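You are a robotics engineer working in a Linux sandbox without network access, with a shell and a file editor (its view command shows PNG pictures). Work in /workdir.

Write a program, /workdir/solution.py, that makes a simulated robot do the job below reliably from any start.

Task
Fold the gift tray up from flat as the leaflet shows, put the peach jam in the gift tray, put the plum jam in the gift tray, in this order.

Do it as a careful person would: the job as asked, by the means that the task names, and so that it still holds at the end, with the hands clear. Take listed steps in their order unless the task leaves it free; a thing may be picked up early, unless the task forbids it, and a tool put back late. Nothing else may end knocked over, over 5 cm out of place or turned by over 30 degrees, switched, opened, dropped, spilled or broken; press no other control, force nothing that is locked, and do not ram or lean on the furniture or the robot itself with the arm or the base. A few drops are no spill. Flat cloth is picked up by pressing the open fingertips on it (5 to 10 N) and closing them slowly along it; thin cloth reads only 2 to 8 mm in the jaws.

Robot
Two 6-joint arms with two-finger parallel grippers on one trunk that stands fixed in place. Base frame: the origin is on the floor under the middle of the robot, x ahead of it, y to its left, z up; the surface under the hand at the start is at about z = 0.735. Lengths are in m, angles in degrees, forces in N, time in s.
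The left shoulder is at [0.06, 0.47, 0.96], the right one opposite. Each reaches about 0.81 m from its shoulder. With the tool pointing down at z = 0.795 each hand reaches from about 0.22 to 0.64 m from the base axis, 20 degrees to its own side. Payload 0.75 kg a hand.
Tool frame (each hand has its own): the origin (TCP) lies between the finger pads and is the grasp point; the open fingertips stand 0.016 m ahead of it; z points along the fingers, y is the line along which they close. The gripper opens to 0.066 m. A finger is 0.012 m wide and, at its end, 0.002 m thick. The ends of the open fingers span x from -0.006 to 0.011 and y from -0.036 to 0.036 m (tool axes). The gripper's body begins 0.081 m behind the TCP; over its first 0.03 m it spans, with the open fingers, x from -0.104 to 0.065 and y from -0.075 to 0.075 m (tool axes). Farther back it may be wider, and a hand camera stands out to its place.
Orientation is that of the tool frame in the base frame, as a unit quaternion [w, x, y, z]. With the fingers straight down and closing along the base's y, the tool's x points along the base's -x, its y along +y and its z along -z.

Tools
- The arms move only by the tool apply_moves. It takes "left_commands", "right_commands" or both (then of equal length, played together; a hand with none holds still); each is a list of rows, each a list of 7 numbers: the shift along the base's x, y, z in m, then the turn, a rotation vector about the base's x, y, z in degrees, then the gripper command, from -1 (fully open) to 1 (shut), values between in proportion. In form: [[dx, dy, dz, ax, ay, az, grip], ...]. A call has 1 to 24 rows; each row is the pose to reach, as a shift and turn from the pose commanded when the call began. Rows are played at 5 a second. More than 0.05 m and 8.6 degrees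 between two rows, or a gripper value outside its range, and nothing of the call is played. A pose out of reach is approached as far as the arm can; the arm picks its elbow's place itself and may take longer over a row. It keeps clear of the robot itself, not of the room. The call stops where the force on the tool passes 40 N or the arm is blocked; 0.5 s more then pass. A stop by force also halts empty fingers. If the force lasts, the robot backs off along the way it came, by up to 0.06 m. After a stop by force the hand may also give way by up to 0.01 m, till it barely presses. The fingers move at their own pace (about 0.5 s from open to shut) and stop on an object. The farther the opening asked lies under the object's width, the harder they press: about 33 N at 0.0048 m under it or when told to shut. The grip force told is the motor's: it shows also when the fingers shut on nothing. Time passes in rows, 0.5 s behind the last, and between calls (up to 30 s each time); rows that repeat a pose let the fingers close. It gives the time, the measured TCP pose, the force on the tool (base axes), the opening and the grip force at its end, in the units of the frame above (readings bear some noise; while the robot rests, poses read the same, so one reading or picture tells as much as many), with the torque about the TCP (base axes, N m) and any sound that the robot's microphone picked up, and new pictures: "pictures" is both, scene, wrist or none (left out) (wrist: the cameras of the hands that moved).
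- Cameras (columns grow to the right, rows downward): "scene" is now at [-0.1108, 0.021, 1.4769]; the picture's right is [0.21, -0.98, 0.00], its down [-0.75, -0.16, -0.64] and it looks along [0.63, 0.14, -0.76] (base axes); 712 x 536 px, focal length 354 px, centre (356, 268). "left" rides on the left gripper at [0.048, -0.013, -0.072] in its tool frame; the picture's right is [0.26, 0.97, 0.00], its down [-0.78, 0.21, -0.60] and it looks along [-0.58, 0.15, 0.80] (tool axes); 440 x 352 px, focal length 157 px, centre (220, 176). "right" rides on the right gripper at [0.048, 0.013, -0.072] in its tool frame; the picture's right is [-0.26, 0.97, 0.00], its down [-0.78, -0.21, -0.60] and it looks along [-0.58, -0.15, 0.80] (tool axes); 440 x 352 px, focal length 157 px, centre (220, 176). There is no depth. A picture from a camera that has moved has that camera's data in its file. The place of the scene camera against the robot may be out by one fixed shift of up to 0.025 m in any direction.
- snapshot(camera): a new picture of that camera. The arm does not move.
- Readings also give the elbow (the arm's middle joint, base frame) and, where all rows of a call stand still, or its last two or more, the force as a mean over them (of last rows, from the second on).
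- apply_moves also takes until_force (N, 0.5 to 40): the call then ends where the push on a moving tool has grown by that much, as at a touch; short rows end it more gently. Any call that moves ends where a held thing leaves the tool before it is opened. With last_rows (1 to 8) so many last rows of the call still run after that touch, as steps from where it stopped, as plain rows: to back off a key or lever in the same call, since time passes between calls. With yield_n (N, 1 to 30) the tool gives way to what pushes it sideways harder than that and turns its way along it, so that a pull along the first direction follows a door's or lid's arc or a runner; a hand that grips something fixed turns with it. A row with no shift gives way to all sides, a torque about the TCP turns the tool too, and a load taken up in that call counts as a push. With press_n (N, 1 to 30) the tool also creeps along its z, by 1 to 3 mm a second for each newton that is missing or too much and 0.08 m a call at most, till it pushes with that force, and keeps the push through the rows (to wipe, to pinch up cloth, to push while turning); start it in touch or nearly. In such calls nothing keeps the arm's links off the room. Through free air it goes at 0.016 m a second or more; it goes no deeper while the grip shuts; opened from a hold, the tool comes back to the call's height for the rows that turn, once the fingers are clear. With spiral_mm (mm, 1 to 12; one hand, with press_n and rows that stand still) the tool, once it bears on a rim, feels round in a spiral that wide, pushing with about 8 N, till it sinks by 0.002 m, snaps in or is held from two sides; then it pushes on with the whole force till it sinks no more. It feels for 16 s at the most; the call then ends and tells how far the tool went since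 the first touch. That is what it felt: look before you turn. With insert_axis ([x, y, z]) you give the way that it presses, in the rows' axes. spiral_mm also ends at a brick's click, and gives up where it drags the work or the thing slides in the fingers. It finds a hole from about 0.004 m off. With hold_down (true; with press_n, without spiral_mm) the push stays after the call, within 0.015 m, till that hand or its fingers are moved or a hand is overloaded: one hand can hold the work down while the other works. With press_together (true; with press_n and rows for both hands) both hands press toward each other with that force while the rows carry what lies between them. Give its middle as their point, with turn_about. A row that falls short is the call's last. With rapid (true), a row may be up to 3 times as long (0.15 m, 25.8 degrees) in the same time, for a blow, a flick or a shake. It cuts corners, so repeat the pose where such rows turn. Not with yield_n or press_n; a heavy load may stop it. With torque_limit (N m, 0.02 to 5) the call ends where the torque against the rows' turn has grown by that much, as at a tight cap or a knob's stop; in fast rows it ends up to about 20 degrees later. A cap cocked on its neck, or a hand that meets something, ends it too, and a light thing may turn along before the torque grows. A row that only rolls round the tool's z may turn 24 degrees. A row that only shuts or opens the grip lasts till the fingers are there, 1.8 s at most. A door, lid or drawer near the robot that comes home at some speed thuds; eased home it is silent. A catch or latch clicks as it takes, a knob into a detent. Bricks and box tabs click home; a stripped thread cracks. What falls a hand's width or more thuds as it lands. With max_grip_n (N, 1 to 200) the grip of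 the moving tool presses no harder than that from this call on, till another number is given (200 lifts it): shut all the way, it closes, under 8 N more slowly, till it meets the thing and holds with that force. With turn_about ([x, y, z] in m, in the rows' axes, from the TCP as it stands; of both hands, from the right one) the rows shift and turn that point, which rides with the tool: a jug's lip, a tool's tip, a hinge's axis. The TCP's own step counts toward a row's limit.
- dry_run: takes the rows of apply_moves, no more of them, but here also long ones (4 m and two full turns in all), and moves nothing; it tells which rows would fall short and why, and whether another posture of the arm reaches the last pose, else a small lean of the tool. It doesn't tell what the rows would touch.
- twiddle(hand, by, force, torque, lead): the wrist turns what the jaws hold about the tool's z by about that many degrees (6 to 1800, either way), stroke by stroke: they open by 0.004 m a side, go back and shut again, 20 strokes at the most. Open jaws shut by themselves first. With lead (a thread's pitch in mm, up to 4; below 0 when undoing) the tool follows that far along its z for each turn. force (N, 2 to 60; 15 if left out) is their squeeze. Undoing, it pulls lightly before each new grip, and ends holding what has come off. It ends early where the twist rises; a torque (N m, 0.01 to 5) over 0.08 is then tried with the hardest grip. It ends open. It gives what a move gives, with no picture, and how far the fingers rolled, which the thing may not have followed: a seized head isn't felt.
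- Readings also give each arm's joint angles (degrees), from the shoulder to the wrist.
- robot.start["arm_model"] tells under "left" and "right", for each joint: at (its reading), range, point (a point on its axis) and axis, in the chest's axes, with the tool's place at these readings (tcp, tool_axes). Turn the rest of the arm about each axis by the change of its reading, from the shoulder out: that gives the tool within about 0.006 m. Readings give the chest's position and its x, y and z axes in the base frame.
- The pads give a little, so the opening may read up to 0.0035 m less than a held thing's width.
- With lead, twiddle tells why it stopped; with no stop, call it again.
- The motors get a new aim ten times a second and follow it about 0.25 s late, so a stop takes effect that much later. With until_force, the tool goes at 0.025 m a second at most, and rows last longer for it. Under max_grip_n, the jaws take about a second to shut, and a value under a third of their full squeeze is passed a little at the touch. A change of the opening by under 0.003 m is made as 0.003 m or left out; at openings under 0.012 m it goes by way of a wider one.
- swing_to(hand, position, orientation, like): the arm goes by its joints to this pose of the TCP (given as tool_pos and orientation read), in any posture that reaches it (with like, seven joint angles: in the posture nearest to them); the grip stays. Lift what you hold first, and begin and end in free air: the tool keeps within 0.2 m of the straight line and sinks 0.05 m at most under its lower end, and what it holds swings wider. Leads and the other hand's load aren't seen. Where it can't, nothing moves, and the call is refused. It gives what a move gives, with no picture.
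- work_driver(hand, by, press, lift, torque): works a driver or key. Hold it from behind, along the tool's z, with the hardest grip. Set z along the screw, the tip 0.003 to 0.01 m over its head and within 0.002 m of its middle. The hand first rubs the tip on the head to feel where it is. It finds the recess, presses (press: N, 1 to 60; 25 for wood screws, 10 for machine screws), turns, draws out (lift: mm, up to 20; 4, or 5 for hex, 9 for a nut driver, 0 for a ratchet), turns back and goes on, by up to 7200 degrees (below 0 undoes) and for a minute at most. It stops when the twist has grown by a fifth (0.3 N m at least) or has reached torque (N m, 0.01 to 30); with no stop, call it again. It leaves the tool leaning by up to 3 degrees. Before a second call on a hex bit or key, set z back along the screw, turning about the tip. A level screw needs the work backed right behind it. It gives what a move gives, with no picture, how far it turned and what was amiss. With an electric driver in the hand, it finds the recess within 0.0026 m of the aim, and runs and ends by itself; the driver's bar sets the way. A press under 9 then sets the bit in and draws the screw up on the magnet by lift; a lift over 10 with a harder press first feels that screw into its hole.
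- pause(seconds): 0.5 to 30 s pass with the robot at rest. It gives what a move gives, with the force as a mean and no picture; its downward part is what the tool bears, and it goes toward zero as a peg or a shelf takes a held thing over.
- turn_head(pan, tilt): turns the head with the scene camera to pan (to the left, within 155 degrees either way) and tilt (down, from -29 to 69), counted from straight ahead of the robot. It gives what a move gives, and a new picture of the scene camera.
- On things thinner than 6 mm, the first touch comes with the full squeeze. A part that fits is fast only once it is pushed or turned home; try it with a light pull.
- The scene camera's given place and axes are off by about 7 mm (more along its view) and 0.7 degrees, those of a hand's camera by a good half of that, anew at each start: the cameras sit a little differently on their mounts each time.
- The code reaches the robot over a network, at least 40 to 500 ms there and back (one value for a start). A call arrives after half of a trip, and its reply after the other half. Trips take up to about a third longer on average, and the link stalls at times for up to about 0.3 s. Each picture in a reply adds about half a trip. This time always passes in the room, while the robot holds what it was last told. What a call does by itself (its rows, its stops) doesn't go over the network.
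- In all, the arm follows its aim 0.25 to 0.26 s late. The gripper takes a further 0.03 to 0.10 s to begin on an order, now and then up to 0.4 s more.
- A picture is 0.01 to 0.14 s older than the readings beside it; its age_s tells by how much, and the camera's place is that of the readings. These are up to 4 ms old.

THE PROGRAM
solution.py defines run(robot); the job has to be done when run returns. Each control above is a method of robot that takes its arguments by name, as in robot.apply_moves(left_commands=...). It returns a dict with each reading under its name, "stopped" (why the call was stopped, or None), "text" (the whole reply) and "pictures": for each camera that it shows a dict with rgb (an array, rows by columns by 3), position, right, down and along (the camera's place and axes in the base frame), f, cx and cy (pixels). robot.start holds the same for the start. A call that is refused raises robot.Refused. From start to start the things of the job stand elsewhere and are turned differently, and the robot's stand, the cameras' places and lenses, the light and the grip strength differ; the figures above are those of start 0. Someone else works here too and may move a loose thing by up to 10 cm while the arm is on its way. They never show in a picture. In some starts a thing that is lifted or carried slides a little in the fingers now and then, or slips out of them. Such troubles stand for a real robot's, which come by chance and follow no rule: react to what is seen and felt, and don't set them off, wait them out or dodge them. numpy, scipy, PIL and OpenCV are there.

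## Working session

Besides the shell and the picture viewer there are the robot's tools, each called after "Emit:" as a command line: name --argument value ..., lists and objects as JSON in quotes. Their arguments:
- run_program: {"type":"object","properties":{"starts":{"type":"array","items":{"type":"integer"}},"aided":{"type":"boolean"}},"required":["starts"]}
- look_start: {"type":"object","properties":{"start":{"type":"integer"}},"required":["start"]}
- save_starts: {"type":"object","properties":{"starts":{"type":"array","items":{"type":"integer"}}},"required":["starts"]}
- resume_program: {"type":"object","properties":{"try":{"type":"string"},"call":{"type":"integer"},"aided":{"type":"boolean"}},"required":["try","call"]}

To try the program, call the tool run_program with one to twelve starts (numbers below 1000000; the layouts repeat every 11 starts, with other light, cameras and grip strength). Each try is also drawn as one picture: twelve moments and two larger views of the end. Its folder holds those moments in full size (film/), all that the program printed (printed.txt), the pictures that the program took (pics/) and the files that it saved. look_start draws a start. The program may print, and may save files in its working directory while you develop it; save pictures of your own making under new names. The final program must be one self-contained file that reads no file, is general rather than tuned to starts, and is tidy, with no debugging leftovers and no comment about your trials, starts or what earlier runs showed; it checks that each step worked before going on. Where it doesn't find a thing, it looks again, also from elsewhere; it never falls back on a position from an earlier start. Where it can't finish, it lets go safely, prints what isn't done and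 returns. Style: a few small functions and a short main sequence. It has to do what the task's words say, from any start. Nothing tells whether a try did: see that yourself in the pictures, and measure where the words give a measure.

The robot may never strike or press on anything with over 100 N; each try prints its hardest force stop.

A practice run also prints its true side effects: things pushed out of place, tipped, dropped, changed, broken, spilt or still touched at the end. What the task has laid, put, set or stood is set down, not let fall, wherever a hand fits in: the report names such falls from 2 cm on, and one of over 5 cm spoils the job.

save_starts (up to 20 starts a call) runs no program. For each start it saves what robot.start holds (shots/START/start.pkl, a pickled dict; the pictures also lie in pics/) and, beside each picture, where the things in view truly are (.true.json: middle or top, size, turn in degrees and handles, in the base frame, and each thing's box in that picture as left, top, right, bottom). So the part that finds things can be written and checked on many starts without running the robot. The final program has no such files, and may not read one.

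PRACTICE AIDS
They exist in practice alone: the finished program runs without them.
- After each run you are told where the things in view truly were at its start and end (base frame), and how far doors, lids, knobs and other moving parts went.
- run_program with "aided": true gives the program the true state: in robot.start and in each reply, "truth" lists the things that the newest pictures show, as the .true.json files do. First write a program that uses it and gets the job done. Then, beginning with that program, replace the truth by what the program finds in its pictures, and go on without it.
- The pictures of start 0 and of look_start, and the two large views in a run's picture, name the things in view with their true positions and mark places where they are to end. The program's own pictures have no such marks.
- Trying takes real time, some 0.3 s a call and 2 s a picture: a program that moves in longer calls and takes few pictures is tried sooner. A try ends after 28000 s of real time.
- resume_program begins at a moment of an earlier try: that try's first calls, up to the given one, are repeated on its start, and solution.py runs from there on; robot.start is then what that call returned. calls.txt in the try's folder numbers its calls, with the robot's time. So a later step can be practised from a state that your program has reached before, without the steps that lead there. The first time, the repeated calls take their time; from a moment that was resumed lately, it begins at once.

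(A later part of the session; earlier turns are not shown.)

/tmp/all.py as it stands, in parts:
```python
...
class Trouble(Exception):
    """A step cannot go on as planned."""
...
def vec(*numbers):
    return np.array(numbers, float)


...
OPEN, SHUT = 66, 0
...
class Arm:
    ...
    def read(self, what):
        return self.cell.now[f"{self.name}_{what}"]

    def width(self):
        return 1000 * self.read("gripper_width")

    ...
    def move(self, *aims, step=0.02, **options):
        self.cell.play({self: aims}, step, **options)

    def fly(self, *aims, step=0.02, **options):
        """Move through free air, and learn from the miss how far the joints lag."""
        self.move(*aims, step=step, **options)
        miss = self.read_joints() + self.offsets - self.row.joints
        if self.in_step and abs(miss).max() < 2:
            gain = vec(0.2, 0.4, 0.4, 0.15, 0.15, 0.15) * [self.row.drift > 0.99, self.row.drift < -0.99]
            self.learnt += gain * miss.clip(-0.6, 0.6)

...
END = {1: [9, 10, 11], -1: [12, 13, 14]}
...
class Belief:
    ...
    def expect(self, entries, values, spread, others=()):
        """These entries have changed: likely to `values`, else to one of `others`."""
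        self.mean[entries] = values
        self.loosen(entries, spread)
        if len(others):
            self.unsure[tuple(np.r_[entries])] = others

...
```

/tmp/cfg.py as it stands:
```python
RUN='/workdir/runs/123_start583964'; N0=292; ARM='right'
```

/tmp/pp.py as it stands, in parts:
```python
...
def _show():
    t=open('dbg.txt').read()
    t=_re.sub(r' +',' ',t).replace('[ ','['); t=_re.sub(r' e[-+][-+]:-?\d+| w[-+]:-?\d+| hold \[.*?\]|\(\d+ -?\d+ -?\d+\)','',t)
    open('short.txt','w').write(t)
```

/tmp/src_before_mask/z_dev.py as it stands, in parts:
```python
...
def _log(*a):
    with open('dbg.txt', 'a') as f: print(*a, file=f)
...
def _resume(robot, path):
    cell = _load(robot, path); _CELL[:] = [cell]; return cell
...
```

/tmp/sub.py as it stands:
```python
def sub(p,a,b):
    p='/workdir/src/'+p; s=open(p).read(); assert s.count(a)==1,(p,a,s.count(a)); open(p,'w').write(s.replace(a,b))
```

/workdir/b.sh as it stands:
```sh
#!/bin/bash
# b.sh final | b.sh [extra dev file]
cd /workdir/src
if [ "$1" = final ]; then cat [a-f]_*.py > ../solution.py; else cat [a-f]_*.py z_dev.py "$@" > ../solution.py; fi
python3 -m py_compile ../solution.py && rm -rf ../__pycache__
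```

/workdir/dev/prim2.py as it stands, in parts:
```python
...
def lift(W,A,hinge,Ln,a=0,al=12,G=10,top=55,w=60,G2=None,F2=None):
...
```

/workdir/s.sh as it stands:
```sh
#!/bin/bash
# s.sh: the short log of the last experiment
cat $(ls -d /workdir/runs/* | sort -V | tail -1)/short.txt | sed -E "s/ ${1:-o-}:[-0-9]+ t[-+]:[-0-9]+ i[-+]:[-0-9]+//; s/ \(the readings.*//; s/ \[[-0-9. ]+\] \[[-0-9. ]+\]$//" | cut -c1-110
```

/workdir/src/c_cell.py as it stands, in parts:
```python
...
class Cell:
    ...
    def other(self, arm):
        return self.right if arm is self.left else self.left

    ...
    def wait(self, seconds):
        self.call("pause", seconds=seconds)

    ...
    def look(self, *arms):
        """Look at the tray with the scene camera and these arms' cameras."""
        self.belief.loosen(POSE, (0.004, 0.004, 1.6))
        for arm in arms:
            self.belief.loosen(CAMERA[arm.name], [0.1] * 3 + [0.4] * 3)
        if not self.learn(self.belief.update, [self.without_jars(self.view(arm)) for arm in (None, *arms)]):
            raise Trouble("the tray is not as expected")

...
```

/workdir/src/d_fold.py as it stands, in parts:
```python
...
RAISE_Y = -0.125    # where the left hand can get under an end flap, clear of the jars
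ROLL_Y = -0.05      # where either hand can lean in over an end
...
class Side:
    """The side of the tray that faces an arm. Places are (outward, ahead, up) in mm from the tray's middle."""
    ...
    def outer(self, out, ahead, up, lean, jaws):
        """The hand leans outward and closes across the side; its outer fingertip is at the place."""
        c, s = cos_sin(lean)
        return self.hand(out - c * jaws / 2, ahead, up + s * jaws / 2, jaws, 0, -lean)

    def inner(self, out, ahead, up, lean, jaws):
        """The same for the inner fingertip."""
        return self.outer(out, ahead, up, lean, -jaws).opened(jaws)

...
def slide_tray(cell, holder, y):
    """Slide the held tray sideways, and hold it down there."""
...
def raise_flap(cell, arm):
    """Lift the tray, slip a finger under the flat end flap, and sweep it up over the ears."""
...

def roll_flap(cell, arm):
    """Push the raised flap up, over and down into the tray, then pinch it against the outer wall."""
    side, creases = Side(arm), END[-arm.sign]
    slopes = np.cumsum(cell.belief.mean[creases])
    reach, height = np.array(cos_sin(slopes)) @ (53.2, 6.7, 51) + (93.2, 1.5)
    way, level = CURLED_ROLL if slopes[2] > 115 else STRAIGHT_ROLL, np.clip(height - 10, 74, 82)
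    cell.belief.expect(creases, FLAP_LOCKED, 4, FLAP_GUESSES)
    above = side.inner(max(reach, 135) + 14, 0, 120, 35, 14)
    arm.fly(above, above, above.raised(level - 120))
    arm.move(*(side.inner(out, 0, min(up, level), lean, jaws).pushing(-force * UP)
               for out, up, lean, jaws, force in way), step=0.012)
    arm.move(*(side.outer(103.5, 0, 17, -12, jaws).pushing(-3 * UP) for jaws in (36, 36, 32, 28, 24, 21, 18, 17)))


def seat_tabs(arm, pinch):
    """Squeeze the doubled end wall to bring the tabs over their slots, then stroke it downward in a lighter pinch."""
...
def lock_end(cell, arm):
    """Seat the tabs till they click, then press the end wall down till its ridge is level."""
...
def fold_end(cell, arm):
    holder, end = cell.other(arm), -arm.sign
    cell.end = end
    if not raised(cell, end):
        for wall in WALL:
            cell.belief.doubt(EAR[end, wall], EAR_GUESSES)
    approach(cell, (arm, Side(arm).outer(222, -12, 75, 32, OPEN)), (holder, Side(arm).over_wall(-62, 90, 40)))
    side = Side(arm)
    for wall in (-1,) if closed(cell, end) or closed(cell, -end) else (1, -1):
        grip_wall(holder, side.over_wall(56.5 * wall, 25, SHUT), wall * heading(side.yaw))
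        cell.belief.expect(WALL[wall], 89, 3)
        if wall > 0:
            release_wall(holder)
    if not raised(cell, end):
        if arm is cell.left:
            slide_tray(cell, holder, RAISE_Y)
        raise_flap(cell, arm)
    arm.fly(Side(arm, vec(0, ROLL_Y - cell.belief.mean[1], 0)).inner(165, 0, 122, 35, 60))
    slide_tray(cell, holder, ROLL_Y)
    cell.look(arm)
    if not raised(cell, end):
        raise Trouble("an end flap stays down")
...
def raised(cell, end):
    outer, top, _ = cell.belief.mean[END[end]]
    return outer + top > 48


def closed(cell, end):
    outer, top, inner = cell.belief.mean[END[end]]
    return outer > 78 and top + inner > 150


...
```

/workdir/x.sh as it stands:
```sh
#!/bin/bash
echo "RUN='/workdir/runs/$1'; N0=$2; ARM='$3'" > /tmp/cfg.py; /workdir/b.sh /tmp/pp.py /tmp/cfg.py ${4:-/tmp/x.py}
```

```bash
cd /workdir; cat src/e_jar.py; cat /tmp/cl.py; cat /tmp/es.py /tmp/rs.py
```

```text
# ---------------------------------------------------------------- the jars

JAR_RADIUS, JAR_HEIGHT, BOARD = 0.025, 0.071, 0.012
GRIP_DEPTH = 0.032                     # how far under the lid's top the fingertips go
JAMS = "peach", "plum"
PACKING_PLACE = 0.35, -0.03


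def jar_maps(view):
    """Where a picture shows gold lid, either jam, white label or nothing clear, judged against the table's colour."""
    logs = np.log(cv2.GaussianBlur(view["rgb"].astype("f4"), (0, 0), 0.7) + 6)
    places = back_project(view, pixel_grid(view), TABLE)
    wood = (abs(places[..., :2] - (0.45, 0.05)) < (0.22, 0.35)).all(-1) & (view["vote"] < 0)
    if wood.sum() < 200:
        raise Trouble("the table is not in view")
    red, green, blue = np.moveaxis(logs - np.median(logs[wood], 0), 2, 0)
    warm, yellow = red - green, green - blue
    glare = logs[..., 1] > max(np.percentile(logs[..., 1], 99.8) - 0.03, np.log(222))
    bleached = np.interp(logs[..., 0], np.log([175, 250]), (0, 1))
    orange = (warm > 0.08 - 0.19 * bleached) & (warm < 0.65) & (yellow > 0.23 - 0.18 * bleached) & (green > -1.3)
    lid = (0.35 * yellow - warm > 0.09) & (warm < 0.08 - 0.07 * bleached) & (yellow > -0.2) & (green > -1.5)
    lid |= glare & (logs @ (1, -1, 0) < 0.05) & (logs @ (0, 1, -1) > 0.09)
    gold = ndimage.binary_opening(lid, iterations=2)
    lid |= ndimage.binary_propagation(gold, mask=glare)
    shine = ndimage.binary_propagation(gold, mask=lid | ((warm < -0.1) & (green > 0.2))) & ~lid
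    purple = (warm > 0.03) & (np.minimum(warm, 0.44) + yellow < -0.12) & (green < -0.45)
    return dict(lid=lid + 0.5 * shine, peach=orange, plum=purple,
                label=(warm < -0.08) & (yellow < -0.2) & (green > -0.6), unclear=(red < -1.3) | glare)


def jar_mask(view, top, upper, lower, radius=JAR_RADIUS):
    """The pixels of a standing jar between two depths under its top."""
    ring = np.array([top + radius * heading(angle) for angle in range(0, 360, 15)])
    return hull_mask(view, np.r_[ring - upper * UP, ring - lower * UP])


def spot_jar(view, kind, rises=(BOARD / 2,)):
    """The middle of the lid of that standing jar in a picture, or None; it stands one of `rises` over the table."""
    maps = jar_maps(view)
    lid_vote = np.where(maps["lid"], maps["lid"] - 0.6 * maps["peach"], np.where(maps["unclear"], 0, -1))
    body_vote = np.where(maps[kind] | maps["label"], 1, np.where(maps["unclear"] + maps["lid"], 0, -1))

    def parts(top):
        return jar_mask(view, top, 0, 0), jar_mask(view, top, 0.012, 0.05) & ~jar_mask(view, top, 0, 0.012)

    def score(top):
        lid, body = parts(top)
        return lid_vote[lid].sum() + 0.5 * body_vote[body].sum()

    inward = ndimage.gaussian_filter(ndimage.distance_transform_edt(ndimage.binary_closing(maps["lid"] == 1)), 1)
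    labels, count = ndimage.label((inward > 1.5) & (inward == ndimage.maximum_filter(inward, 9)))
    found = []
    for middle in ndimage.center_of_mass(labels > 0, labels, range(1, count + 1)):
        tops = [back_project(view, np.array(middle[::-1]), TABLE + rise + JAR_HEIGHT) for rise in rises]
        lid = parts(tops[0])[0]
        if (abs(tops[0][:2] - (0.47, 0.05)) < (0.28, 0.45)).all() and maps["lid"][lid].sum() > 0.3 * lid.sum() > 0:
            top = max((climb(score, top, vec(0.004, 0.004, 0)) for top in tops), key=score)
            lid, body = parts(top)
            own, other = (maps[name][body].sum() for name in sorted(JAMS, key=kind.__ne__))
            if maps["lid"][lid].mean() > 0.42 and own > max(other, 0.03 * body.sum(), (body_vote[body] < 0).sum() / 8):
                found.append((lid_vote[lid].mean() + 0.5 * body_vote[body].mean(), *top))
    return np.array(max(found)[1:]) if found else None


def jar_aim(arm, top, tilt, above=0, jaws=OPEN):
    """The fingers round a jar, tilted away from the shoulder to reach far."""
    outward = bearing(top - arm.shoulder)
    return Aim(top + 0.004 * heading(outward) - GRIP_DEPTH * UP, hand_axes(outward, outward, tilt), jaws).raised(above)


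def note_jars(cell, arm=None):
    view = corrected(cell.view(arm), cell.belief.mean)
    cell.jars.update({kind: top for kind in JAMS if (top := spot_jar(view, kind)) is not None})


def find_jar(cell, kind):
    """Look for a jar with the scene camera, and failing that with the hand's camera from above."""
    cell.park(*cell.arms)
    cell.jars.pop(kind, None)
    for pose in HEAD_POSES:
        if kind not in cell.jars:
            cell.turn_head(pose)
            note_jars(cell)
    for place in (0.45, 0.3), (0.4, 0.1), (0.55, 0.2), (0.35, -0.05):
        if kind not in cell.jars:
            cell.left.travel(jar_aim(cell.left, vec(*place, TABLE + 0.23), 20))
            note_jars(cell, cell.left)
    if kind not in cell.jars:
        raise Trouble(f"the {kind} jam is not to be seen")
    cell.find_tray()
    return cell.jars[kind]


def on_tray(cell, top):
    """How far along and across the tray a jar stands, in mm."""
    x, y, yaw = cell.belief.mean[POSE]
    return 1000 * ((top - vec(x, y, 0)) @ turned(UP * yaw))[:2]


def in_tray(cell, top):
    return (abs(on_tray(cell, top)) < (70, 40)).all()


def packed(cell, kind):
    return kind in cell.jars and in_tray(cell, cell.jars[kind])


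def free_spot(cell, kind):
    """Where a jar's top is to be: at the tray's far end from the hand, or else clear of the jar that is in it."""
    x, y, yaw = cell.belief.mean[POSE]
    along = 38
    for other in JAMS:
        if other != kind and packed(cell, other):
            taken = on_tray(cell, cell.jars[other])[0]
            along = np.copysign(np.clip(66 - abs(taken), 38, 56), -taken)
    return vec(x, y, TABLE + CARD + JAR_HEIGHT) + along / 1000 * heading(yaw)


def holds_jar(arm):
    return arm.aim.jaws == SHUT and arm.width() > 35


def look_at_jar(cell, kind, top, tilt):
    """Where the hand's camera shows a jar that is expected at `top`."""
    arm = cell.left
    for back, above in (0.02, 65), (0.05, 110), (-0.01, 130):
        arm.travel(jar_aim(arm, top, tilt, above).by(-back * heading(bearing(top - arm.shoulder))))
        seen = spot_jar(corrected(cell.view(arm), cell.belief.mean), kind, (0, BOARD / 2, BOARD))
        if seen is not None:
            return seen
    raise Trouble(f"the {kind} jam is gone")


def pick_jar(cell, kind, top):
    """Look at a jar from close by and grip it; the result is the hand's tilt."""
    arm = cell.left
    for _ in range(4):
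        tilt = np.interp(max(arm.distance(top), arm.distance(free_spot(cell, kind))), (0.63, 0.72), (20, 42))
        before, top = top, look_at_jar(cell, kind, top, tilt)
        if norm(top - before) < 0.015:
            break
    arm.fly(jar_aim(arm, top, tilt, 50), jar_aim(arm, top, tilt))
    arm.move(*[arm.aim.opened(SHUT)] * 3, max_grip_n=200)
    if not holds_jar(arm):
        raise Trouble(f"the {kind} jam was missed")
    return tilt


def set_down(arm, aim):
    """Lower the held jar straight down till it bears, and let go of it if that is where it should stand."""
    arm.move(aim.raised(80), carrying=True)
    if not holds_jar(arm):
        raise Trouble("the jar has slipped out")
    arm.move(*[arm.aim] * 40, press_n=3, insert_axis=[0, 0, -1], carrying=True)
    if arm.row_here(SHUT).aim.tip[2] > aim.tip[2] + 0.035:
        arm.start_over()
        raise Trouble("something is in the jar's way")
    free = arm.aim.opened(64)
    arm.move(*[free] * 3)
    arm.move(free.raised(20), free.raised(70))


def put_back(arm, grip):
    """Set a jar that is still in the hand down where it was taken from."""
    for _ in range(3):
        if holds_jar(arm):
            with suppress(Trouble):
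                arm.travel(grip.raised(80), height=0.135, carrying=True)
                set_down(arm, grip)


def pack_jar(cell, kind):
    arm = cell.left
    top = find_jar(cell, kind)
    if in_tray(cell, top):
        return
    if not arm.reaches(free_spot(cell, kind), 0.67):
        drag_tray(cell, PACKING_PLACE, on_tray(cell, free_spot(cell, kind))[0])
        top = find_jar(cell, kind)
    tilt, grip = pick_jar(cell, kind, top), arm.aim
    try:
        arm.travel(jar_aim(arm, free_spot(cell, kind), tilt, 80, SHUT), height=0.135, carrying=True)
        cell.jars[kind] = arm.aim.tip + GRIP_DEPTH * UP
        cell.look(arm)
        set_down(arm, jar_aim(arm, free_spot(cell, kind), tilt, 0, SHUT))
    finally:
        cell.jars.pop(kind, None)
        put_back(arm, grip)
    if not in_tray(cell, find_jar(cell, kind)):
        raise Trouble(f"the {kind} jam is not in the tray")
import sys; ARG=sys.argv[1:]; exec(open('/tmp/off.py').read())
import json,glob,itertools
def truth(s):
    tr=json.load(open(glob.glob(f'shots/{s}/pics/*_scene.true.json')[0])); return {t['name']:t for t in (tr if isinstance(tr,list) else tr['things'])}
lay={0:(.559,.241,.461,.292),1:(.624,.245,.515,.237),2:(.396,.23,.475,.308),3:(.546,.294,.451,.239),4:(.385,.29,.47,.22),5:(.42,.238,.529,.253),6:(.601,.229,.492,.242),7:(.447,.326,.532,.256),8:(.389,.352,.451,.261),9:(.42,.232,.529,.239),10:(.392,.224,.469,.303)}
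def hand(j):
    P=[]
    for z in np.linspace(0.016,-0.081,14):
        t=np.interp(z,(-0.081,-0.045,0.016),(0.042,0.032,0.001)); w=np.interp(z,(-0.081,-0.045,0.016),(0.025,0.017,0.0055))
        P+=[(0.003+x*w,s*(j/2000+y*t),z) for x in (-1,0,1) for y in (0,.5,1) for s in (-1,1)]
    g=np.linspace
    P+=list(itertools.product(g(-.03,.03,4),g(-.075,.075,9),(-.081,-.111)))+list(itertools.product(g(-.104,0,6),(-.02,.02),(-.081,-.111)))+list(itertools.product(g(.03,.065,3),(-.03,0,.03),(-.06,-.111)))
    return np.array(P)
REC=[]
def play(cell,aims,step=0.02,carrying=False,**o):
    f=sys._getframe(1)
    while f.f_code.co_name in ('move','fly','travel'): f=f.f_back
    for arm,way in aims.items():
        rows=sum(arm.plan(way,step),[]); arm.row=rows[-1]
        REC.extend((f.f_code.co_name+':'+str(f.f_lineno),arm.name,r.aim) for r in rows)
Cell.play=play; Cell.look=Cell.wait=lambda *a:None; Cell.find_tray=lambda c:c.park(*c.arms)
_rj=Arm.read_joints; Arm.read_joints=lambda a:a.row.joints if hasattr(a,"row") else _rj(a); Arm.width=lambda a:30; Arm.swing=lambda a,r:(setattr(a,'row',r),setattr(a,'in_step',True))
def after(name,fn):
    f=globals()[name]
    def w(*a): f(*a); fn(*a)
    globals()[name]=w
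after('pry_wall',lambda c,a:c.belief.mean.__setitem__(WALL[a.sign],38))
after('seat_tabs',lambda c,a,p:setattr(c,'clicks',c.clicks+1))
after('overfold_wall',lambda c,a,l:c.belief.mean.__setitem__(WALL[a.sign],92))
OFF=np.zeros(3)
after('carry_tray',lambda c,g:c.belief.mean.__setitem__(POSE,np.add(g,OFF)))
if ARG and ARG[0]=='curl':
    _r=roll_flap
    def roll_flap(c,a): c.belief.mean[END[-a.sign]]=(52,54,65); _r(c,a)
worst={}
for L in range(11):
  t=truth(L)['gift tray']
  for OFF in (0,0,0),(0.015,0.015,5),(0.015,0.015,-5):
    c=Cell(R); c.belief.mean[POSE]=*t['centre'][:2],wrap(t['yaw'],180); REC.clear()
    for a in c.arms: a.swing_home()
    try: fold_tray(c)
    except Trouble as e: print(L,OFF,e)
    J=np.reshape(lay[L],(2,2))
    for name,arm,aim in REC:
        if aim.tip[1]<0 or aim.tip[2]>TABLE+0.16: continue
        P=aim.tip+(hand(aim.jaws)-TIP)@aim.axes.T
        r=np.maximum(norm(P[:,None,:2]-J,axis=2).min(1)-0.025,0); h=P[:,2]-0.818
        d=1000*np.where(r>0,np.hypot(r,np.maximum(h,0)),h).min()
        k=(name,arm[0],'nom' if OFF[0]==0 else 'off'); worst.setdefault(k,{}); worst[k][L]=min(worst[k].get(L,999),d)
for k,v in sorted(worst.items(),key=lambda kv:min(kv[1].values())):
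    if min(v.values())<25: print(*k,' '.join('L%d:%.0f'%(L,d) for L,d in sorted(v.items(),key=lambda x:x[1])[:4]))
import glob,re,sys,collections
import numpy as np
def g(l,k): return int((re.search(r'(?<![a-z])'+re.escape(k)+r':(-?\d+)',l.split('|')[-1]) or '00')[1])
R=collections.defaultdict(list)
for d in sorted(sum((glob.glob('/workdir/runs/%s*'%p) for p in sys.argv[1:]),[])):
    try: L=[re.sub(r' +',' ',l).replace('[ ','[') for l in open(d+'/dbg.txt').read().split('\n')]
    except: continue
    L=[l for l in L if '!!' not in l]
    for i,l in enumerate(L):
        m=re.match(r' #\d+ ([lr]) fold_ear \[(-?\d+) (-?\d+) (\d+)\] d \[(.*?)\] F(\d+)',l)
        if m and abs(int(m[2]))<85 and int(m[4])<40 and abs(int(m[3]))<45:
            s='-' if m[1]=='l' else '+'; w='+' if int(m[3])>0 else '-'; k='e'+s+w
            late=next((x for x in L[i:] if ' %s raise_flap'%m[1] in x),None)
            if late: R[m[1]+w].append((g(l,k),g(L[i+1],k),g(late,k),g(l,'w'+w),int(m[6]),*map(int,m[5].split())))
for k,v in sorted(R.items()):
    v=np.array(v); print(k,len(v),'held,released,at raise,wall,F,d:',v.mean(0).round(1),'sd',v.std(0).round(1)[:3],'min',v.min(0)[:3], 'slope',np.polyfit(v[:,0],v[:,2],1).round(2))
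import glob,re,sys
def st(l,s):
    l=l.split('|')[-1]
    g=lambda k:int((re.search(r'(?<![a-z])'+re.escape(k)+r':(-?\d+)',l) or '00')[1])
    return g('o'+s),g('t'+s),g('i'+s),g('e'+s+'+'),g('e'+s+'-')
for d in sorted(sum((glob.glob('/workdir/runs/%s*'%p) for p in sys.argv[1:]),[])):
    try: L=[re.sub(r' +',' ',l).replace('[ ','[') for l in open(d+'/dbg.txt').read().split('\n')]
    except: continue
    n=0
    for i,l in enumerate(L):
        m=re.match(r' #\d+ ([lr]) raise_flap \[-?6[01] ',l)
        if m and n<2:
            n+=1; s='-' if m[1]=='l' else '+'
            look=next(x for x in L[i::-1] if x.startswith(' LOOK'))
            P=lambda x:[int(v) for v in re.search(r'\((-?\d+) (-?\d+) (-?\d+)\)',x).groups()]
            nxt=next((j for j in range(i,len(L)) if L[j].startswith(' LOOK')),None)
            roll=next((j for j in range(i,len(L)) if 'roll_flap' in L[j]),None)
            try: r=st(L[roll+1],s)[:3]
            except: r=None
            try: print(d.split('/')[-1].replace('start',''),m[1],'ears',st(L[i-1],s)[3:],'sweep',st(l,s)[:3],'2nd',st(L[i+1],s)[:3],'rest',st(L[i+2],s)[:3],'roll',r, 'd',re.search(r'd (\[.*?\])',l)[1])
            except Exception as e: pass
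```

```bash
cd /workdir; cat runs/1[0-2][0-9]_*/dbg.txt 2>/dev/null | grep -E "roll_flap \[ *-?9[0-9] " | grep -oE "w[0-9]+\.[0-9]" | sort | uniq -c | sort -k2 -V | awk '{printf "%s:%s ", $2, $1}'; echo; ls runs | tail -30; python3 /tmp/rs.py 11 12 | tail -70
```

```text
w15.2:1 w15.3:1 w15.4:1 w15.6:1 w15.7:2 w15.9:1 w16.0:1 w16.1:3 w16.2:5 w16.3:5 w16.4:4 w16.5:1 w16.6:2 w16.7:2 w16.8:6 w16.9:1 w17.0:3 w17.1:1 w17.2:5 w17.3:1 w17.4:1 w17.5:4 w17.8:2 w17.9:1 w18.0:2 w18.1:1 w18.4:2 w18.6:2 w18.7:1 w18.9:1 w22.4:1 w42.3:1 w43.0:3 w43.4:3 w43.7:5 w43.9:1 w45.2:1 
120_start39453
120_start526213
120_start624527
120_start635064
120_start655638
120_start711918
120_start902638
120_start948714
120_start970017
120_start98002
121_start116234
121_start176369
121_start368944
121_start53275
121_start583964
121_start60514
121_start650033
121_start859435
121_start864279
121_start882795
121_start977317
122_start882795
123_start376
123_start583964
123_start882795
123_start948714
123_start977317
124_start583964
125_start583964
126_start583964
114_337 l ears (83, 81) sweep (86, 6, 5) 2nd (90, 41, 12) rest (50, 21, 0) roll (90, 99, 54) d [-3 0 -1]
114_337 r ears (84, 79) sweep (86, 10, 6) 2nd (90, 42, 12) rest (50, 21, 0) roll (90, 99, 54) d [3 2 -1]
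114_342 l ears (85, 79) sweep (88, 6, 5) 2nd (90, 41, 11) rest (50, 20, 0) roll (89, 99, 56) d [-1 1 -2]
114_342 r ears (84, 78) sweep (80, 22, 6) 2nd (90, 38, 11) rest (49, 19, 0) roll (90, 99, 56) d [2 1 -1]
114_348 l ears (86, 80) sweep (90, 7, 5) 2nd (90, 44, 12) rest (51, 23, 0) roll (90, 99, 54) d [-2 0 -1]
114_348 r ears (85, 80) sweep (88, 6, 5) 2nd (90, 46, 11) rest (50, 24, 0) roll (90, 99, 56) d [0 -2 -3]
114_372 l ears (82, 79) sweep (88, 6, 5) 2nd (90, 41, 12) rest (50, 21, 0) roll (90, 95, 61) d [-3 0 -3]
114_372 r ears (83, 80) sweep (86, 6, 5) 2nd (90, 36, 12) rest (50, 18, 0) roll (90, 99, 54) d [3 1 -1]
114_379327 l ears (83, 80) sweep (87, 6, 5) 2nd (90, 39, 12) rest (50, 20, 0) roll (90, 99, 57) d [-2 2 0]
114_379327 r ears (84, 79) sweep (84, 12, 6) 2nd (90, 35, 12) rest (50, 17, 0) roll (89, 98, 55) d [2 1 -1]
114_941233 l ears (84, 81) sweep (86, 6, 5) 2nd (90, 35, 12) rest (50, 17, 0) roll (90, 99, 55) d [-1 1 0]
114_941233 r ears (85, 81) sweep (86, 6, 5) 2nd (90, 37, 12) rest (50, 18, 0) roll (90, 99, 54) d [1 1 -3]
115_307 l ears (83, 80) sweep (87, 6, 5) 2nd (90, 40, 12) rest (50, 20, 0) roll (90, 99, 57) d [-2 1 -1]
115_307 r ears (84, 76) sweep (82, 16, 6) 2nd (90, 34, 12) rest (49, 16, 0) roll (89, 98, 56) d [3 1 -3]
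115_310 l ears (83, 80) sweep (87, 6, 5) 2nd (90, 39, 12) rest (50, 19, 0) roll (90, 99, 54) d [-3 1 -2]
115_310 r ears (84, 80) sweep (88, 6, 5) 2nd (90, 41, 12) rest (50, 20, 0) roll (90, 99, 56) d [2 0 -2]
115_314 l ears (84, 80) sweep (87, 6, 5) 2nd (90, 40, 12) rest (50, 19, 0) roll (90, 99, 56) d [-3 0 -1]
115_314 r ears (84, 79) sweep (86, 6, 5) 2nd (90, 38, 12) rest (50, 19, 0) roll (90, 99, 56) d [2 0 -2]
115_342 l ears (84, 79) sweep (86, 6, 5) 2nd (90, 41, 12) rest (50, 20, 0) roll (90, 99, 56) d [-3 1 -1]
115_342 r ears (84, 78) sweep (82, 18, 6) 2nd (90, 40, 12) rest (49, 20, 0) roll (90, 99, 58) d [2 0 -1]
115_346 l ears (86, 78) sweep (84, 10, 5) 2nd (90, 41, 12) rest (50, 21, 0) roll (90, 99, 55) d [-3 1 -1]
115_346 r ears (86, 79) sweep (86, 8, 6) 2nd (90, 36, 12) rest (50, 18, 0) roll (90, 99, 54) d [1 0 -1]
115_353 l ears (86, 80) sweep (87, 6, 5) 2nd (90, 41, 12) rest (50, 20, 0) roll (89, 99, 54) d [-1 2 -1]
115_353 r ears (87, 77) sweep (60, 54, 12) 2nd (76, 64, 10) rest (40, 35, 0) roll (90, 99, 56) d [2 1 1]
115_379327 l ears (86, 81) sweep (88, 6, 5) 2nd (90, 40, 12) rest (50, 20, 0) roll (90, 99, 55) d [-2 1 -2]
115_379327 r ears (86, 78) sweep (84, 15, 6) 2nd (90, 38, 12) rest (50, 20, 0) roll (90, 99, 52) d [2 1 -2]
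115_388 l ears (84, 77) sweep (82, 17, 6) 2nd (90, 38, 12) rest (49, 18, 0) roll (90, 99, 54) d [-2 1 0]
119_307 l ears (82, 79) sweep (87, 6, 5) 2nd (90, 44, 12) rest (50, 22, 0) roll (90, 99, 56) d [-3 1 -2]
119_307 r ears (80, 79) sweep (84, 9, 5) 2nd (90, 36, 12) rest (49, 18, 0) roll (90, 99, 58) d [4 0 -3]
119_325 l ears (85, 82) sweep (88, 6, 5) 2nd (90, 43, 11) rest (51, 22, 0) roll (90, 99, 54) d [-2 2 0]
119_325 r ears (85, 78) sweep (86, 6, 5) 2nd (90, 36, 12) rest (50, 18, 0) roll (90, 99, 56) d [3 0 -1]
119_376 l ears (84, 80) sweep (88, 6, 5) 2nd (90, 41, 11) rest (50, 20, 0) roll (89, 98, 54) d [-3 1 -2]
119_376 r ears (86, 77) sweep (81, 17, 6) 2nd (90, 35, 12) rest (49, 17, 0) roll (90, 99, 54) d [2 1 0]
119_388 l ears (84, 79) sweep (88, 6, 5) 2nd (90, 41, 12) rest (50, 20, 0) roll (90, 99, 55) d [-2 1 -1]
119_388 r ears (85, 78) sweep (83, 15, 6) 2nd (90, 37, 12) rest (49, 18, 0) roll (90, 99, 55) d [2 1 -1]
123_376 l ears (84, 80) sweep (88, 6, 5) 2nd (90, 41, 12) rest (50, 20, 0) roll (90, 99, 54) d [-3 1 -2]
123_376 r ears (85, 79) sweep (86, 6, 5) 2nd (90, 34, 13) rest (50, 16, 0) roll (89, 98, 55) d [1 0 -1]
123_583964 l ears (86, 79) sweep (88, 6, 5) 2nd (90, 46, 12) rest (50, 24, 0) roll (90, 99, 54) d [-3 2 0]
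123_583964 r ears (84, 78) sweep (50, 65, 13) 2nd (65, 75, 9) rest (33, 42, 0) roll (83, 4, 119) d [3 1 -3]
123_882795 l ears (83, 81) sweep (87, 6, 5) 2nd (90, 44, 11) rest (50, 22, 0) roll (90, 99, 57) d [-4 1 -3]
123_882795 r ears (84, 78) sweep (86, 8, 5) 2nd (90, 40, 12) rest (50, 20, 0) roll (90, 99, 58) d [2 2 -1]
123_948714 l ears (83, 81) sweep (88, 6, 5) 2nd (90, 42, 12) rest (50, 21, 0) roll (90, 99, 57) d [-1 1 -1]
123_948714 r ears (82, 78) sweep (76, 26, 6) 2nd (90, 35, 10) rest (48, 18, 0) roll (90, 99, 58) d [2 0 -2]
123_977317 l ears (86, 80) sweep (89, 6, 5) 2nd (90, 42, 12) rest (50, 21, 0) roll (90, 99, 55) d [-2 2 -2]
123_977317 r ears (84, 80) sweep (85, 7, 6) 2nd (90, 33, 12) rest (50, 16, 0) roll (89, 99, 56) d [2 1 -2]
```

```bash
cd /workdir/src; cat > /tmp/e.py <<'EOF'
exec(open('/tmp/sub.py').read())
sub('d_fold.py', '''def roll_flap(cell, arm):
''', '''def prop_flap(cell, arm):
    """Wedge the shut fingers under an end flap that sags, to crease it farther at its foot."""
    side = Side(arm)

    def finger(out, up):
        return side.outer(out, 0, up, 42, SHUT)

    cell.belief.expect(END[-arm.sign][0], 45, 5)
    arm.fly(*(finger(170, up) for up in (120, 120, 60, 16)))
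    arm.move(finger(135, 16), finger(112, 24), finger(96, 38), step=0.01)
    cell.wait(3)
    arm.move(finger(130, 30), finger(165, 50), finger(170, 115))


def ready_flap(cell, arm, lift):
    """Bring an end flap up by `lift`, if there is need, then look at it from where it is to be rolled in."""
    holder = cell.other(arm)
    if lift:
        if arm is cell.left:
            slide_tray(cell, holder, RAISE_Y)
        lift(cell, arm)
    arm.fly(Side(arm, vec(0, ROLL_Y - cell.belief.mean[1], 0)).inner(165, 0, 122, 35, 60))
    slide_tray(cell, holder, ROLL_Y)
    cell.look(arm)
    if not raised(cell, -arm.sign):
        raise Trouble("an end flap stays down")


def roll_flap(cell, arm):
''')
sub('d_fold.py', '''    if not raised(cell, end):
        if arm is cell.left:
            slide_tray(cell, holder, RAISE_Y)
        raise_flap(cell, arm)
    arm.fly(Side(arm, vec(0, ROLL_Y - cell.belief.mean[1], 0)).inner(165, 0, 122, 35, 60))
    slide_tray(cell, holder, ROLL_Y)
    cell.look(arm)
    if not raised(cell, end):
        raise Trouble("an end flap stays down")
    if closed(cell, end):
''', '''    ready_flap(cell, arm, None if raised(cell, end) else raise_flap)
    if cell.belief.mean[END[end][0]] < 39:
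        ready_flap(cell, arm, prop_flap)
    if closed(cell, end):
''')
sub('d_fold.py', '''for jaws in (36, 36, 32, 28, 24, 21, 18, 17)))
''', '''for jaws in (36, 36, 32, 28, 24, 21, 18, 17)))
    if arm.width() > 30:
        raise Trouble("an end flap has not gone in")
''')
EOF
python3 /tmp/e.py; cd ..; grep -n "STEP\|LOOK\|TRUE" runs/123_start583964/dbg.txt | sed -n '/#2[0-4][0-9]/,+1p' | cut -c1-150 | head -30; cat /tmp/pp.py; for d in runs/11[459]_* runs/123_*; do grep -B1 -A1 -h "" /dev/null; awk '/raise_flap/{f=1} f&&/ LOOK/{print; f=0}' $d/dbg.txt | grep -oE " o[+-]:[0-9]+" | tr '\n' ' '; echo; done
```

```text
197: LOOK #208 sl agr 0.92 0.94 (349 -50 -90) w+:89 w-:90 e++:85 e+-:79 e-+:81 e--:76 o-:49 t-:23 i-:2 [-2.  -0.2 -0.8] [-3.2  1.2  3.4]
198: TRUE (347 -48 -90) w+:89 w-:90 e++:84 e+-:78 e-+:86 e--:87 o-:49 t-:24
213: LOOK #224 slr agr 0.97 0.95 (349 -51 -90) w+:90 w-:90 e++:85 e+-:79 e-+:80 e--:76 o-:88 t-:86 i-:93 [-2.   0.1 -1.2] [-3.2  1.2  3.2]
214: TRUE (347 -47 -90) w+:89 w-:90 e++:84 e+-:78 e-+:90 e--:90 o-:90 t-:90 i-:89
215:STEP #224 fold_end right
218: LOOK #229 srl agr 0.97 0.96 (350 -50 -90) w+:90 w-:89 e++:85 e+-:78 e-+:80 e--:76 o-:87 t-:86 i-:93 [-1.9 -0.2 -1.1] [-3.   1.4  3. ]
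231: LOOK #244 sr agr 0.90 0.71 (350 -47 -91) w+:90 w-:91 e++:85 e+-:79 e-+:80 e--:76 o+:39 t+:15 i+:-2 o-:87 t-:86 i-:93 [-2.  -0.2 -1.1] [-2.9  1.3 
232: TRUE (348 -43 -90) w+:89 w-:90 e++:84 e+-:84 e-+:90 e--:90 o+:32 t+:42 o-:90 t-:90 i-:89
233: LOOK #244 sr agr 0.93 0.95 (350 -46 -90) w+:90 w-:90 e++:86 e+-:76 e-+:80 e--:76 o+:34 t+:33 i+:9 o-:87 t-:86 i-:93 [-1.9 -0.2 -1.2] [-3.   1.5  
234: TRUE (348 -43 -90) w+:89 w-:90 e++:84 e+-:84 e-+:90 e--:90 o+:32 t+:42 o-:90 t-:90 i-:89
import re as _re
def _show():
    t=open('dbg.txt').read()
    t=_re.sub(r' +',' ',t).replace('[ ','['); t=_re.sub(r' e[-+][-+]:-?\d+| w[-+]:-?\d+| hold \[.*?\]|\(\d+ -?\d+ -?\d+\)','',t)
    open('short.txt','w').write(t)
 o-:49  o+:51  o-:88 
 o-:49  o+:51  o-:87 
 o-:50  o+:52  o-:87 
 o-:49  o+:50  o-:87 
 o-:51  o+:52  o-:87 
 o-:48  o+:51  o-:88 
 o-:50  o+:49  o-:88 
 o-:49  o+:51  o-:88 
 o-:49  o+:52  o-:88 
 o-:49  o+:51  o-:88 
 o-:50  o+:51  o-:88 
 o-:50  o+:42  o-:88 
 o-:50  o+:51  o-:87 
 o-:49 
 o-:49  o+:51  o-:88 
 o-:49  o+:51  o-:87 
 o-:50  o+:50  o-:88 
 o-:50  o+:50  o-:88 
 o-:49  o+:50  o-:87 
 o-:49  o+:39  o-:87 
 o-:49  o+:51  o-:88 
 o-:50  o+:50  o-:88 
 o-:50  o+:51  o-:87 
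```

```bash
cd /workdir; sed -i 's/if cell.belief.mean\[END\[end\]\[0\]\] < 39:/if cell.belief.mean[END[end][0]] < 45:/' src/d_fold.py; cat > /tmp/x.py <<'EOF'

def run(robot):
    cell = _resume(robot, '%s/state%03d.pkl' % (RUN, N0)); arm = getattr(cell, ARM); end = -arm.sign
    cell.end, cell.clicked = end, set()
    try:
        cell.look(arm)
        if cell.belief.mean[END[end][0]] < 45:
            ready_flap(cell, arm, prop_flap)
        roll_flap(cell, arm)
        lock_end(cell, arm)
    except Trouble as t: _log('TROUBLE', t)
    _show()
EOF
./x.sh 123_start583964 242 right
```

```text
(no output)
```

Emit:
resume_program --try "123_start583964" --call 242 --aided true

```text
start 583964: the program ran to its end; ended at 551 s after 23 calls; force stops 0; side effects: gift tray back is still touched; picture: runs/127_start583964/film.png
truly, at the start (base frame, m): gift tray middle [0.42, -0.04, 0.736], turned 162.0 degrees; peach jam middle [0.447, 0.326, 0.782], turned -121.0 degrees; gift tray inside top [0.419, -0.044, 0.738], turned 162.0 degrees; plum jam middle [0.532, 0.256, 0.782], turned -141.0 degrees; gift tray back wall middle [0.394, -0.119, 0.736], turned to -0.0 degrees (shut 90.0, open 0.0); gift tray right back ear middle [0.286, -0.082, 0.736], turned to -0.0 degrees (shut 90.0, open 0.0); gift tray right outer wall middle [0.306, -0.003, 0.736], turned to 0.0 degrees (shut 90.0, open 0.0); gift tray right wall top middle [0.278, 0.007, 0.736], turned to -0.0 degrees (shut 90.0, open 0.0); small jam board middle [0.49, 0.291, 0.741], turned -129.0 degrees; gift tray right inner wall middle [0.25, 0.016, 0.736], turned to -0.0 degrees (shut 90.0, open 0.0); gift tray right front ear middle [0.337, 0.073, 0.736], turned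 to -0.0 degrees (shut 90.0, open 0.0); gift tray front wall middle [0.447, 0.039, 0.736], turned to -0.0 degrees (shut 90.0, open 0.0); gift tray left back ear middle [0.503, -0.154, 0.736], turned to 0.0 degrees (shut 90.0, open 0.0); gift tray left outer wall middle [0.534, -0.078, 0.736], turned to 0.0 degrees (shut 90.0, open 0.0); gift tray left wall top middle [0.562, -0.088, 0.736], turned to -0.0 degrees (shut 90.0, open 0.0); gift tray left front ear middle [0.555, 0.001, 0.736], turned to -0.0 degrees (shut 90.0, open 0.0)
truly, at the end (base frame, m): gift tray middle [0.348, -0.044, 0.737], turned 90.0 degrees; peach jam middle [0.447, 0.326, 0.782], turned -121.0 degrees; gift tray inside top [0.344, -0.044, 0.738], turned 90.0 degrees; plum jam middle [0.532, 0.256, 0.782], turned -141.0 degrees; gift tray back wall middle [0.291, -0.043, 0.763], turned to 90.1 degrees (shut 90.0, open 0.0); gift tray left wall top middle [0.348, -0.134, 0.79], turned to 89.4 degrees (shut 90.0, open 0.0); gift tray left inner wall middle [0.348, -0.13, 0.764], turned to 89.9 degrees (shut 90.0, open 0.0); gift tray left outer wall middle [0.348, -0.137, 0.763], turned to 89.4 degrees (shut 90.0, open 0.0); gift tray right inner wall middle [0.348, 0.043, 0.764], turned to 89.2 degrees (shut 90.0, open 0.0); gift tray right wall top middle [0.348, 0.047, 0.79], turned to 90.0 degrees (shut 90.0, open 0.0); gift tray right outer wall middle [0.348, 0.05, 0.763], turned to 89.5 degrees (shut 90.0, open 0.0); gift tray front wall middle [0.405, -0.044, 0.763], turned to 89.4 degrees (shut 90.0, open 0.0); small jam board middle [0.49, 0.291, 0.741], turned -129.0 degrees
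truly, parts that move: gift tray back wall turns from 90 (shut) to 0 (open) degrees: -0 at the start, -0 to 90.2 on the way, 90.1 at the end; gift tray right back ear turns from 90 (shut) to 0 (open) degrees: -0 at the start, -0 to 89.5 on the way, 89.5 at the end; gift tray right outer wall turns from 90 (shut) to 0 (open) degrees: 0 at the start, 0 to 89.5 on the way, 89.5 at the end; gift tray right wall top turns from 90 (shut) to 0 (open) degrees: -0 at the start, -0 to 90.1 on the way, 90 at the end; gift tray right inner wall turns from 90 (shut) to 0 (open) degrees: -0 at the start, -0 to 89.2 on the way, 89.2 at the end; gift tray right front ear turns from 90 (shut) to 0 (open) degrees: -0 at the start, -0 to 89.5 on the way, 89.5 at the end; gift tray front wall turns from 90 (shut) to 0 (open) degrees: -0 at the start, -0 to 89.4 on the way, 89.4 at the end; gift tray left back ear turns from 90 (shut) to 0 (open) degrees: 0 at the start, 0 to 89.8 on the way, 89.5 at the end
```

```bash
cd /workdir; ./s.sh
```

```text
 LOOK #244 sr agr 0.93 0.96  o+:34 t+:31 i+:10
 TRUE  o+:32 t+:42
 #245 r prop_flap [170 0 16] d [1 1 1] F10 w0.0 |  o+:32 t+:42
 #246 r prop_flap [96 0 38] d [5 2 -4] F9 w0.0 |  o+:78 t+:41
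 #248 r prop_flap [170 0 115] d [1 0 -1] F7 w0.0 |  o+:43 t+:41
 #249 r ready_flap [193 0 105] d [0 1 0] F7 w60.2 |  o+:43 t+:41
 #250 l slide_tray [-26 -57 25] d [-2 0 -2] F11 w2.0 |  o+:43 t+:41
 LOOK #252 sr agr 0.94 0.96  o+:44 t+:32 i+:9
 TRUE  o+:43 t+:41
 #253 r roll_flap [157 0 78] d [1 2 -1] F5 w13.9 |  o+:42 t+:41
 #254 r roll_flap [82 0 15] d [2 -1 -3] F13 w37.1 |  o+:90 t+:99 i+:58
 #255 !! stopped in row 9 (right hand): the held thing left the tool; the commanded pose is now the measured o
 #258 r roll_flap [95 0 15] d [-3 -1 -2] F15 w16.7 |  o+:90 t+:71 i+:107
 #259 r seat_tabs [90 0 26] d [0 0 -1] F12 w19.0 |  o+:90 t+:70 i+:107
 #260 r seat_tabs [90 0 26] d [1 0 0] F5 w8.5 |  o+:90 t+:75 i+:105
 #261 r seat_tabs [90 0 26] d [1 0 0] F6 w8.8 |  o+:90 t+:78 i+:102
 #262 !! heard: click, click
 #262 r seat_tabs [90 0 12] d [0 1 7] F23 w8.8 |  o+:90 t+:81 i+:100
 #263 r seat_tabs [90 0 12] d [4 -3 -6] F5 w23.8 |  o+:90 t+:80 i+:99
 #264 r press_ridge [88 0 64] d [1 1 1] F5 w0.0 |  o+:90 t+:80 i+:99
 #265 r press_ridge [88 0 81] d [2 0 -1] F7 w0.0 |  o+:89 t+:89 i+:90
```

```bash
cd /workdir; ./b.sh
```

```text
(no output)
```

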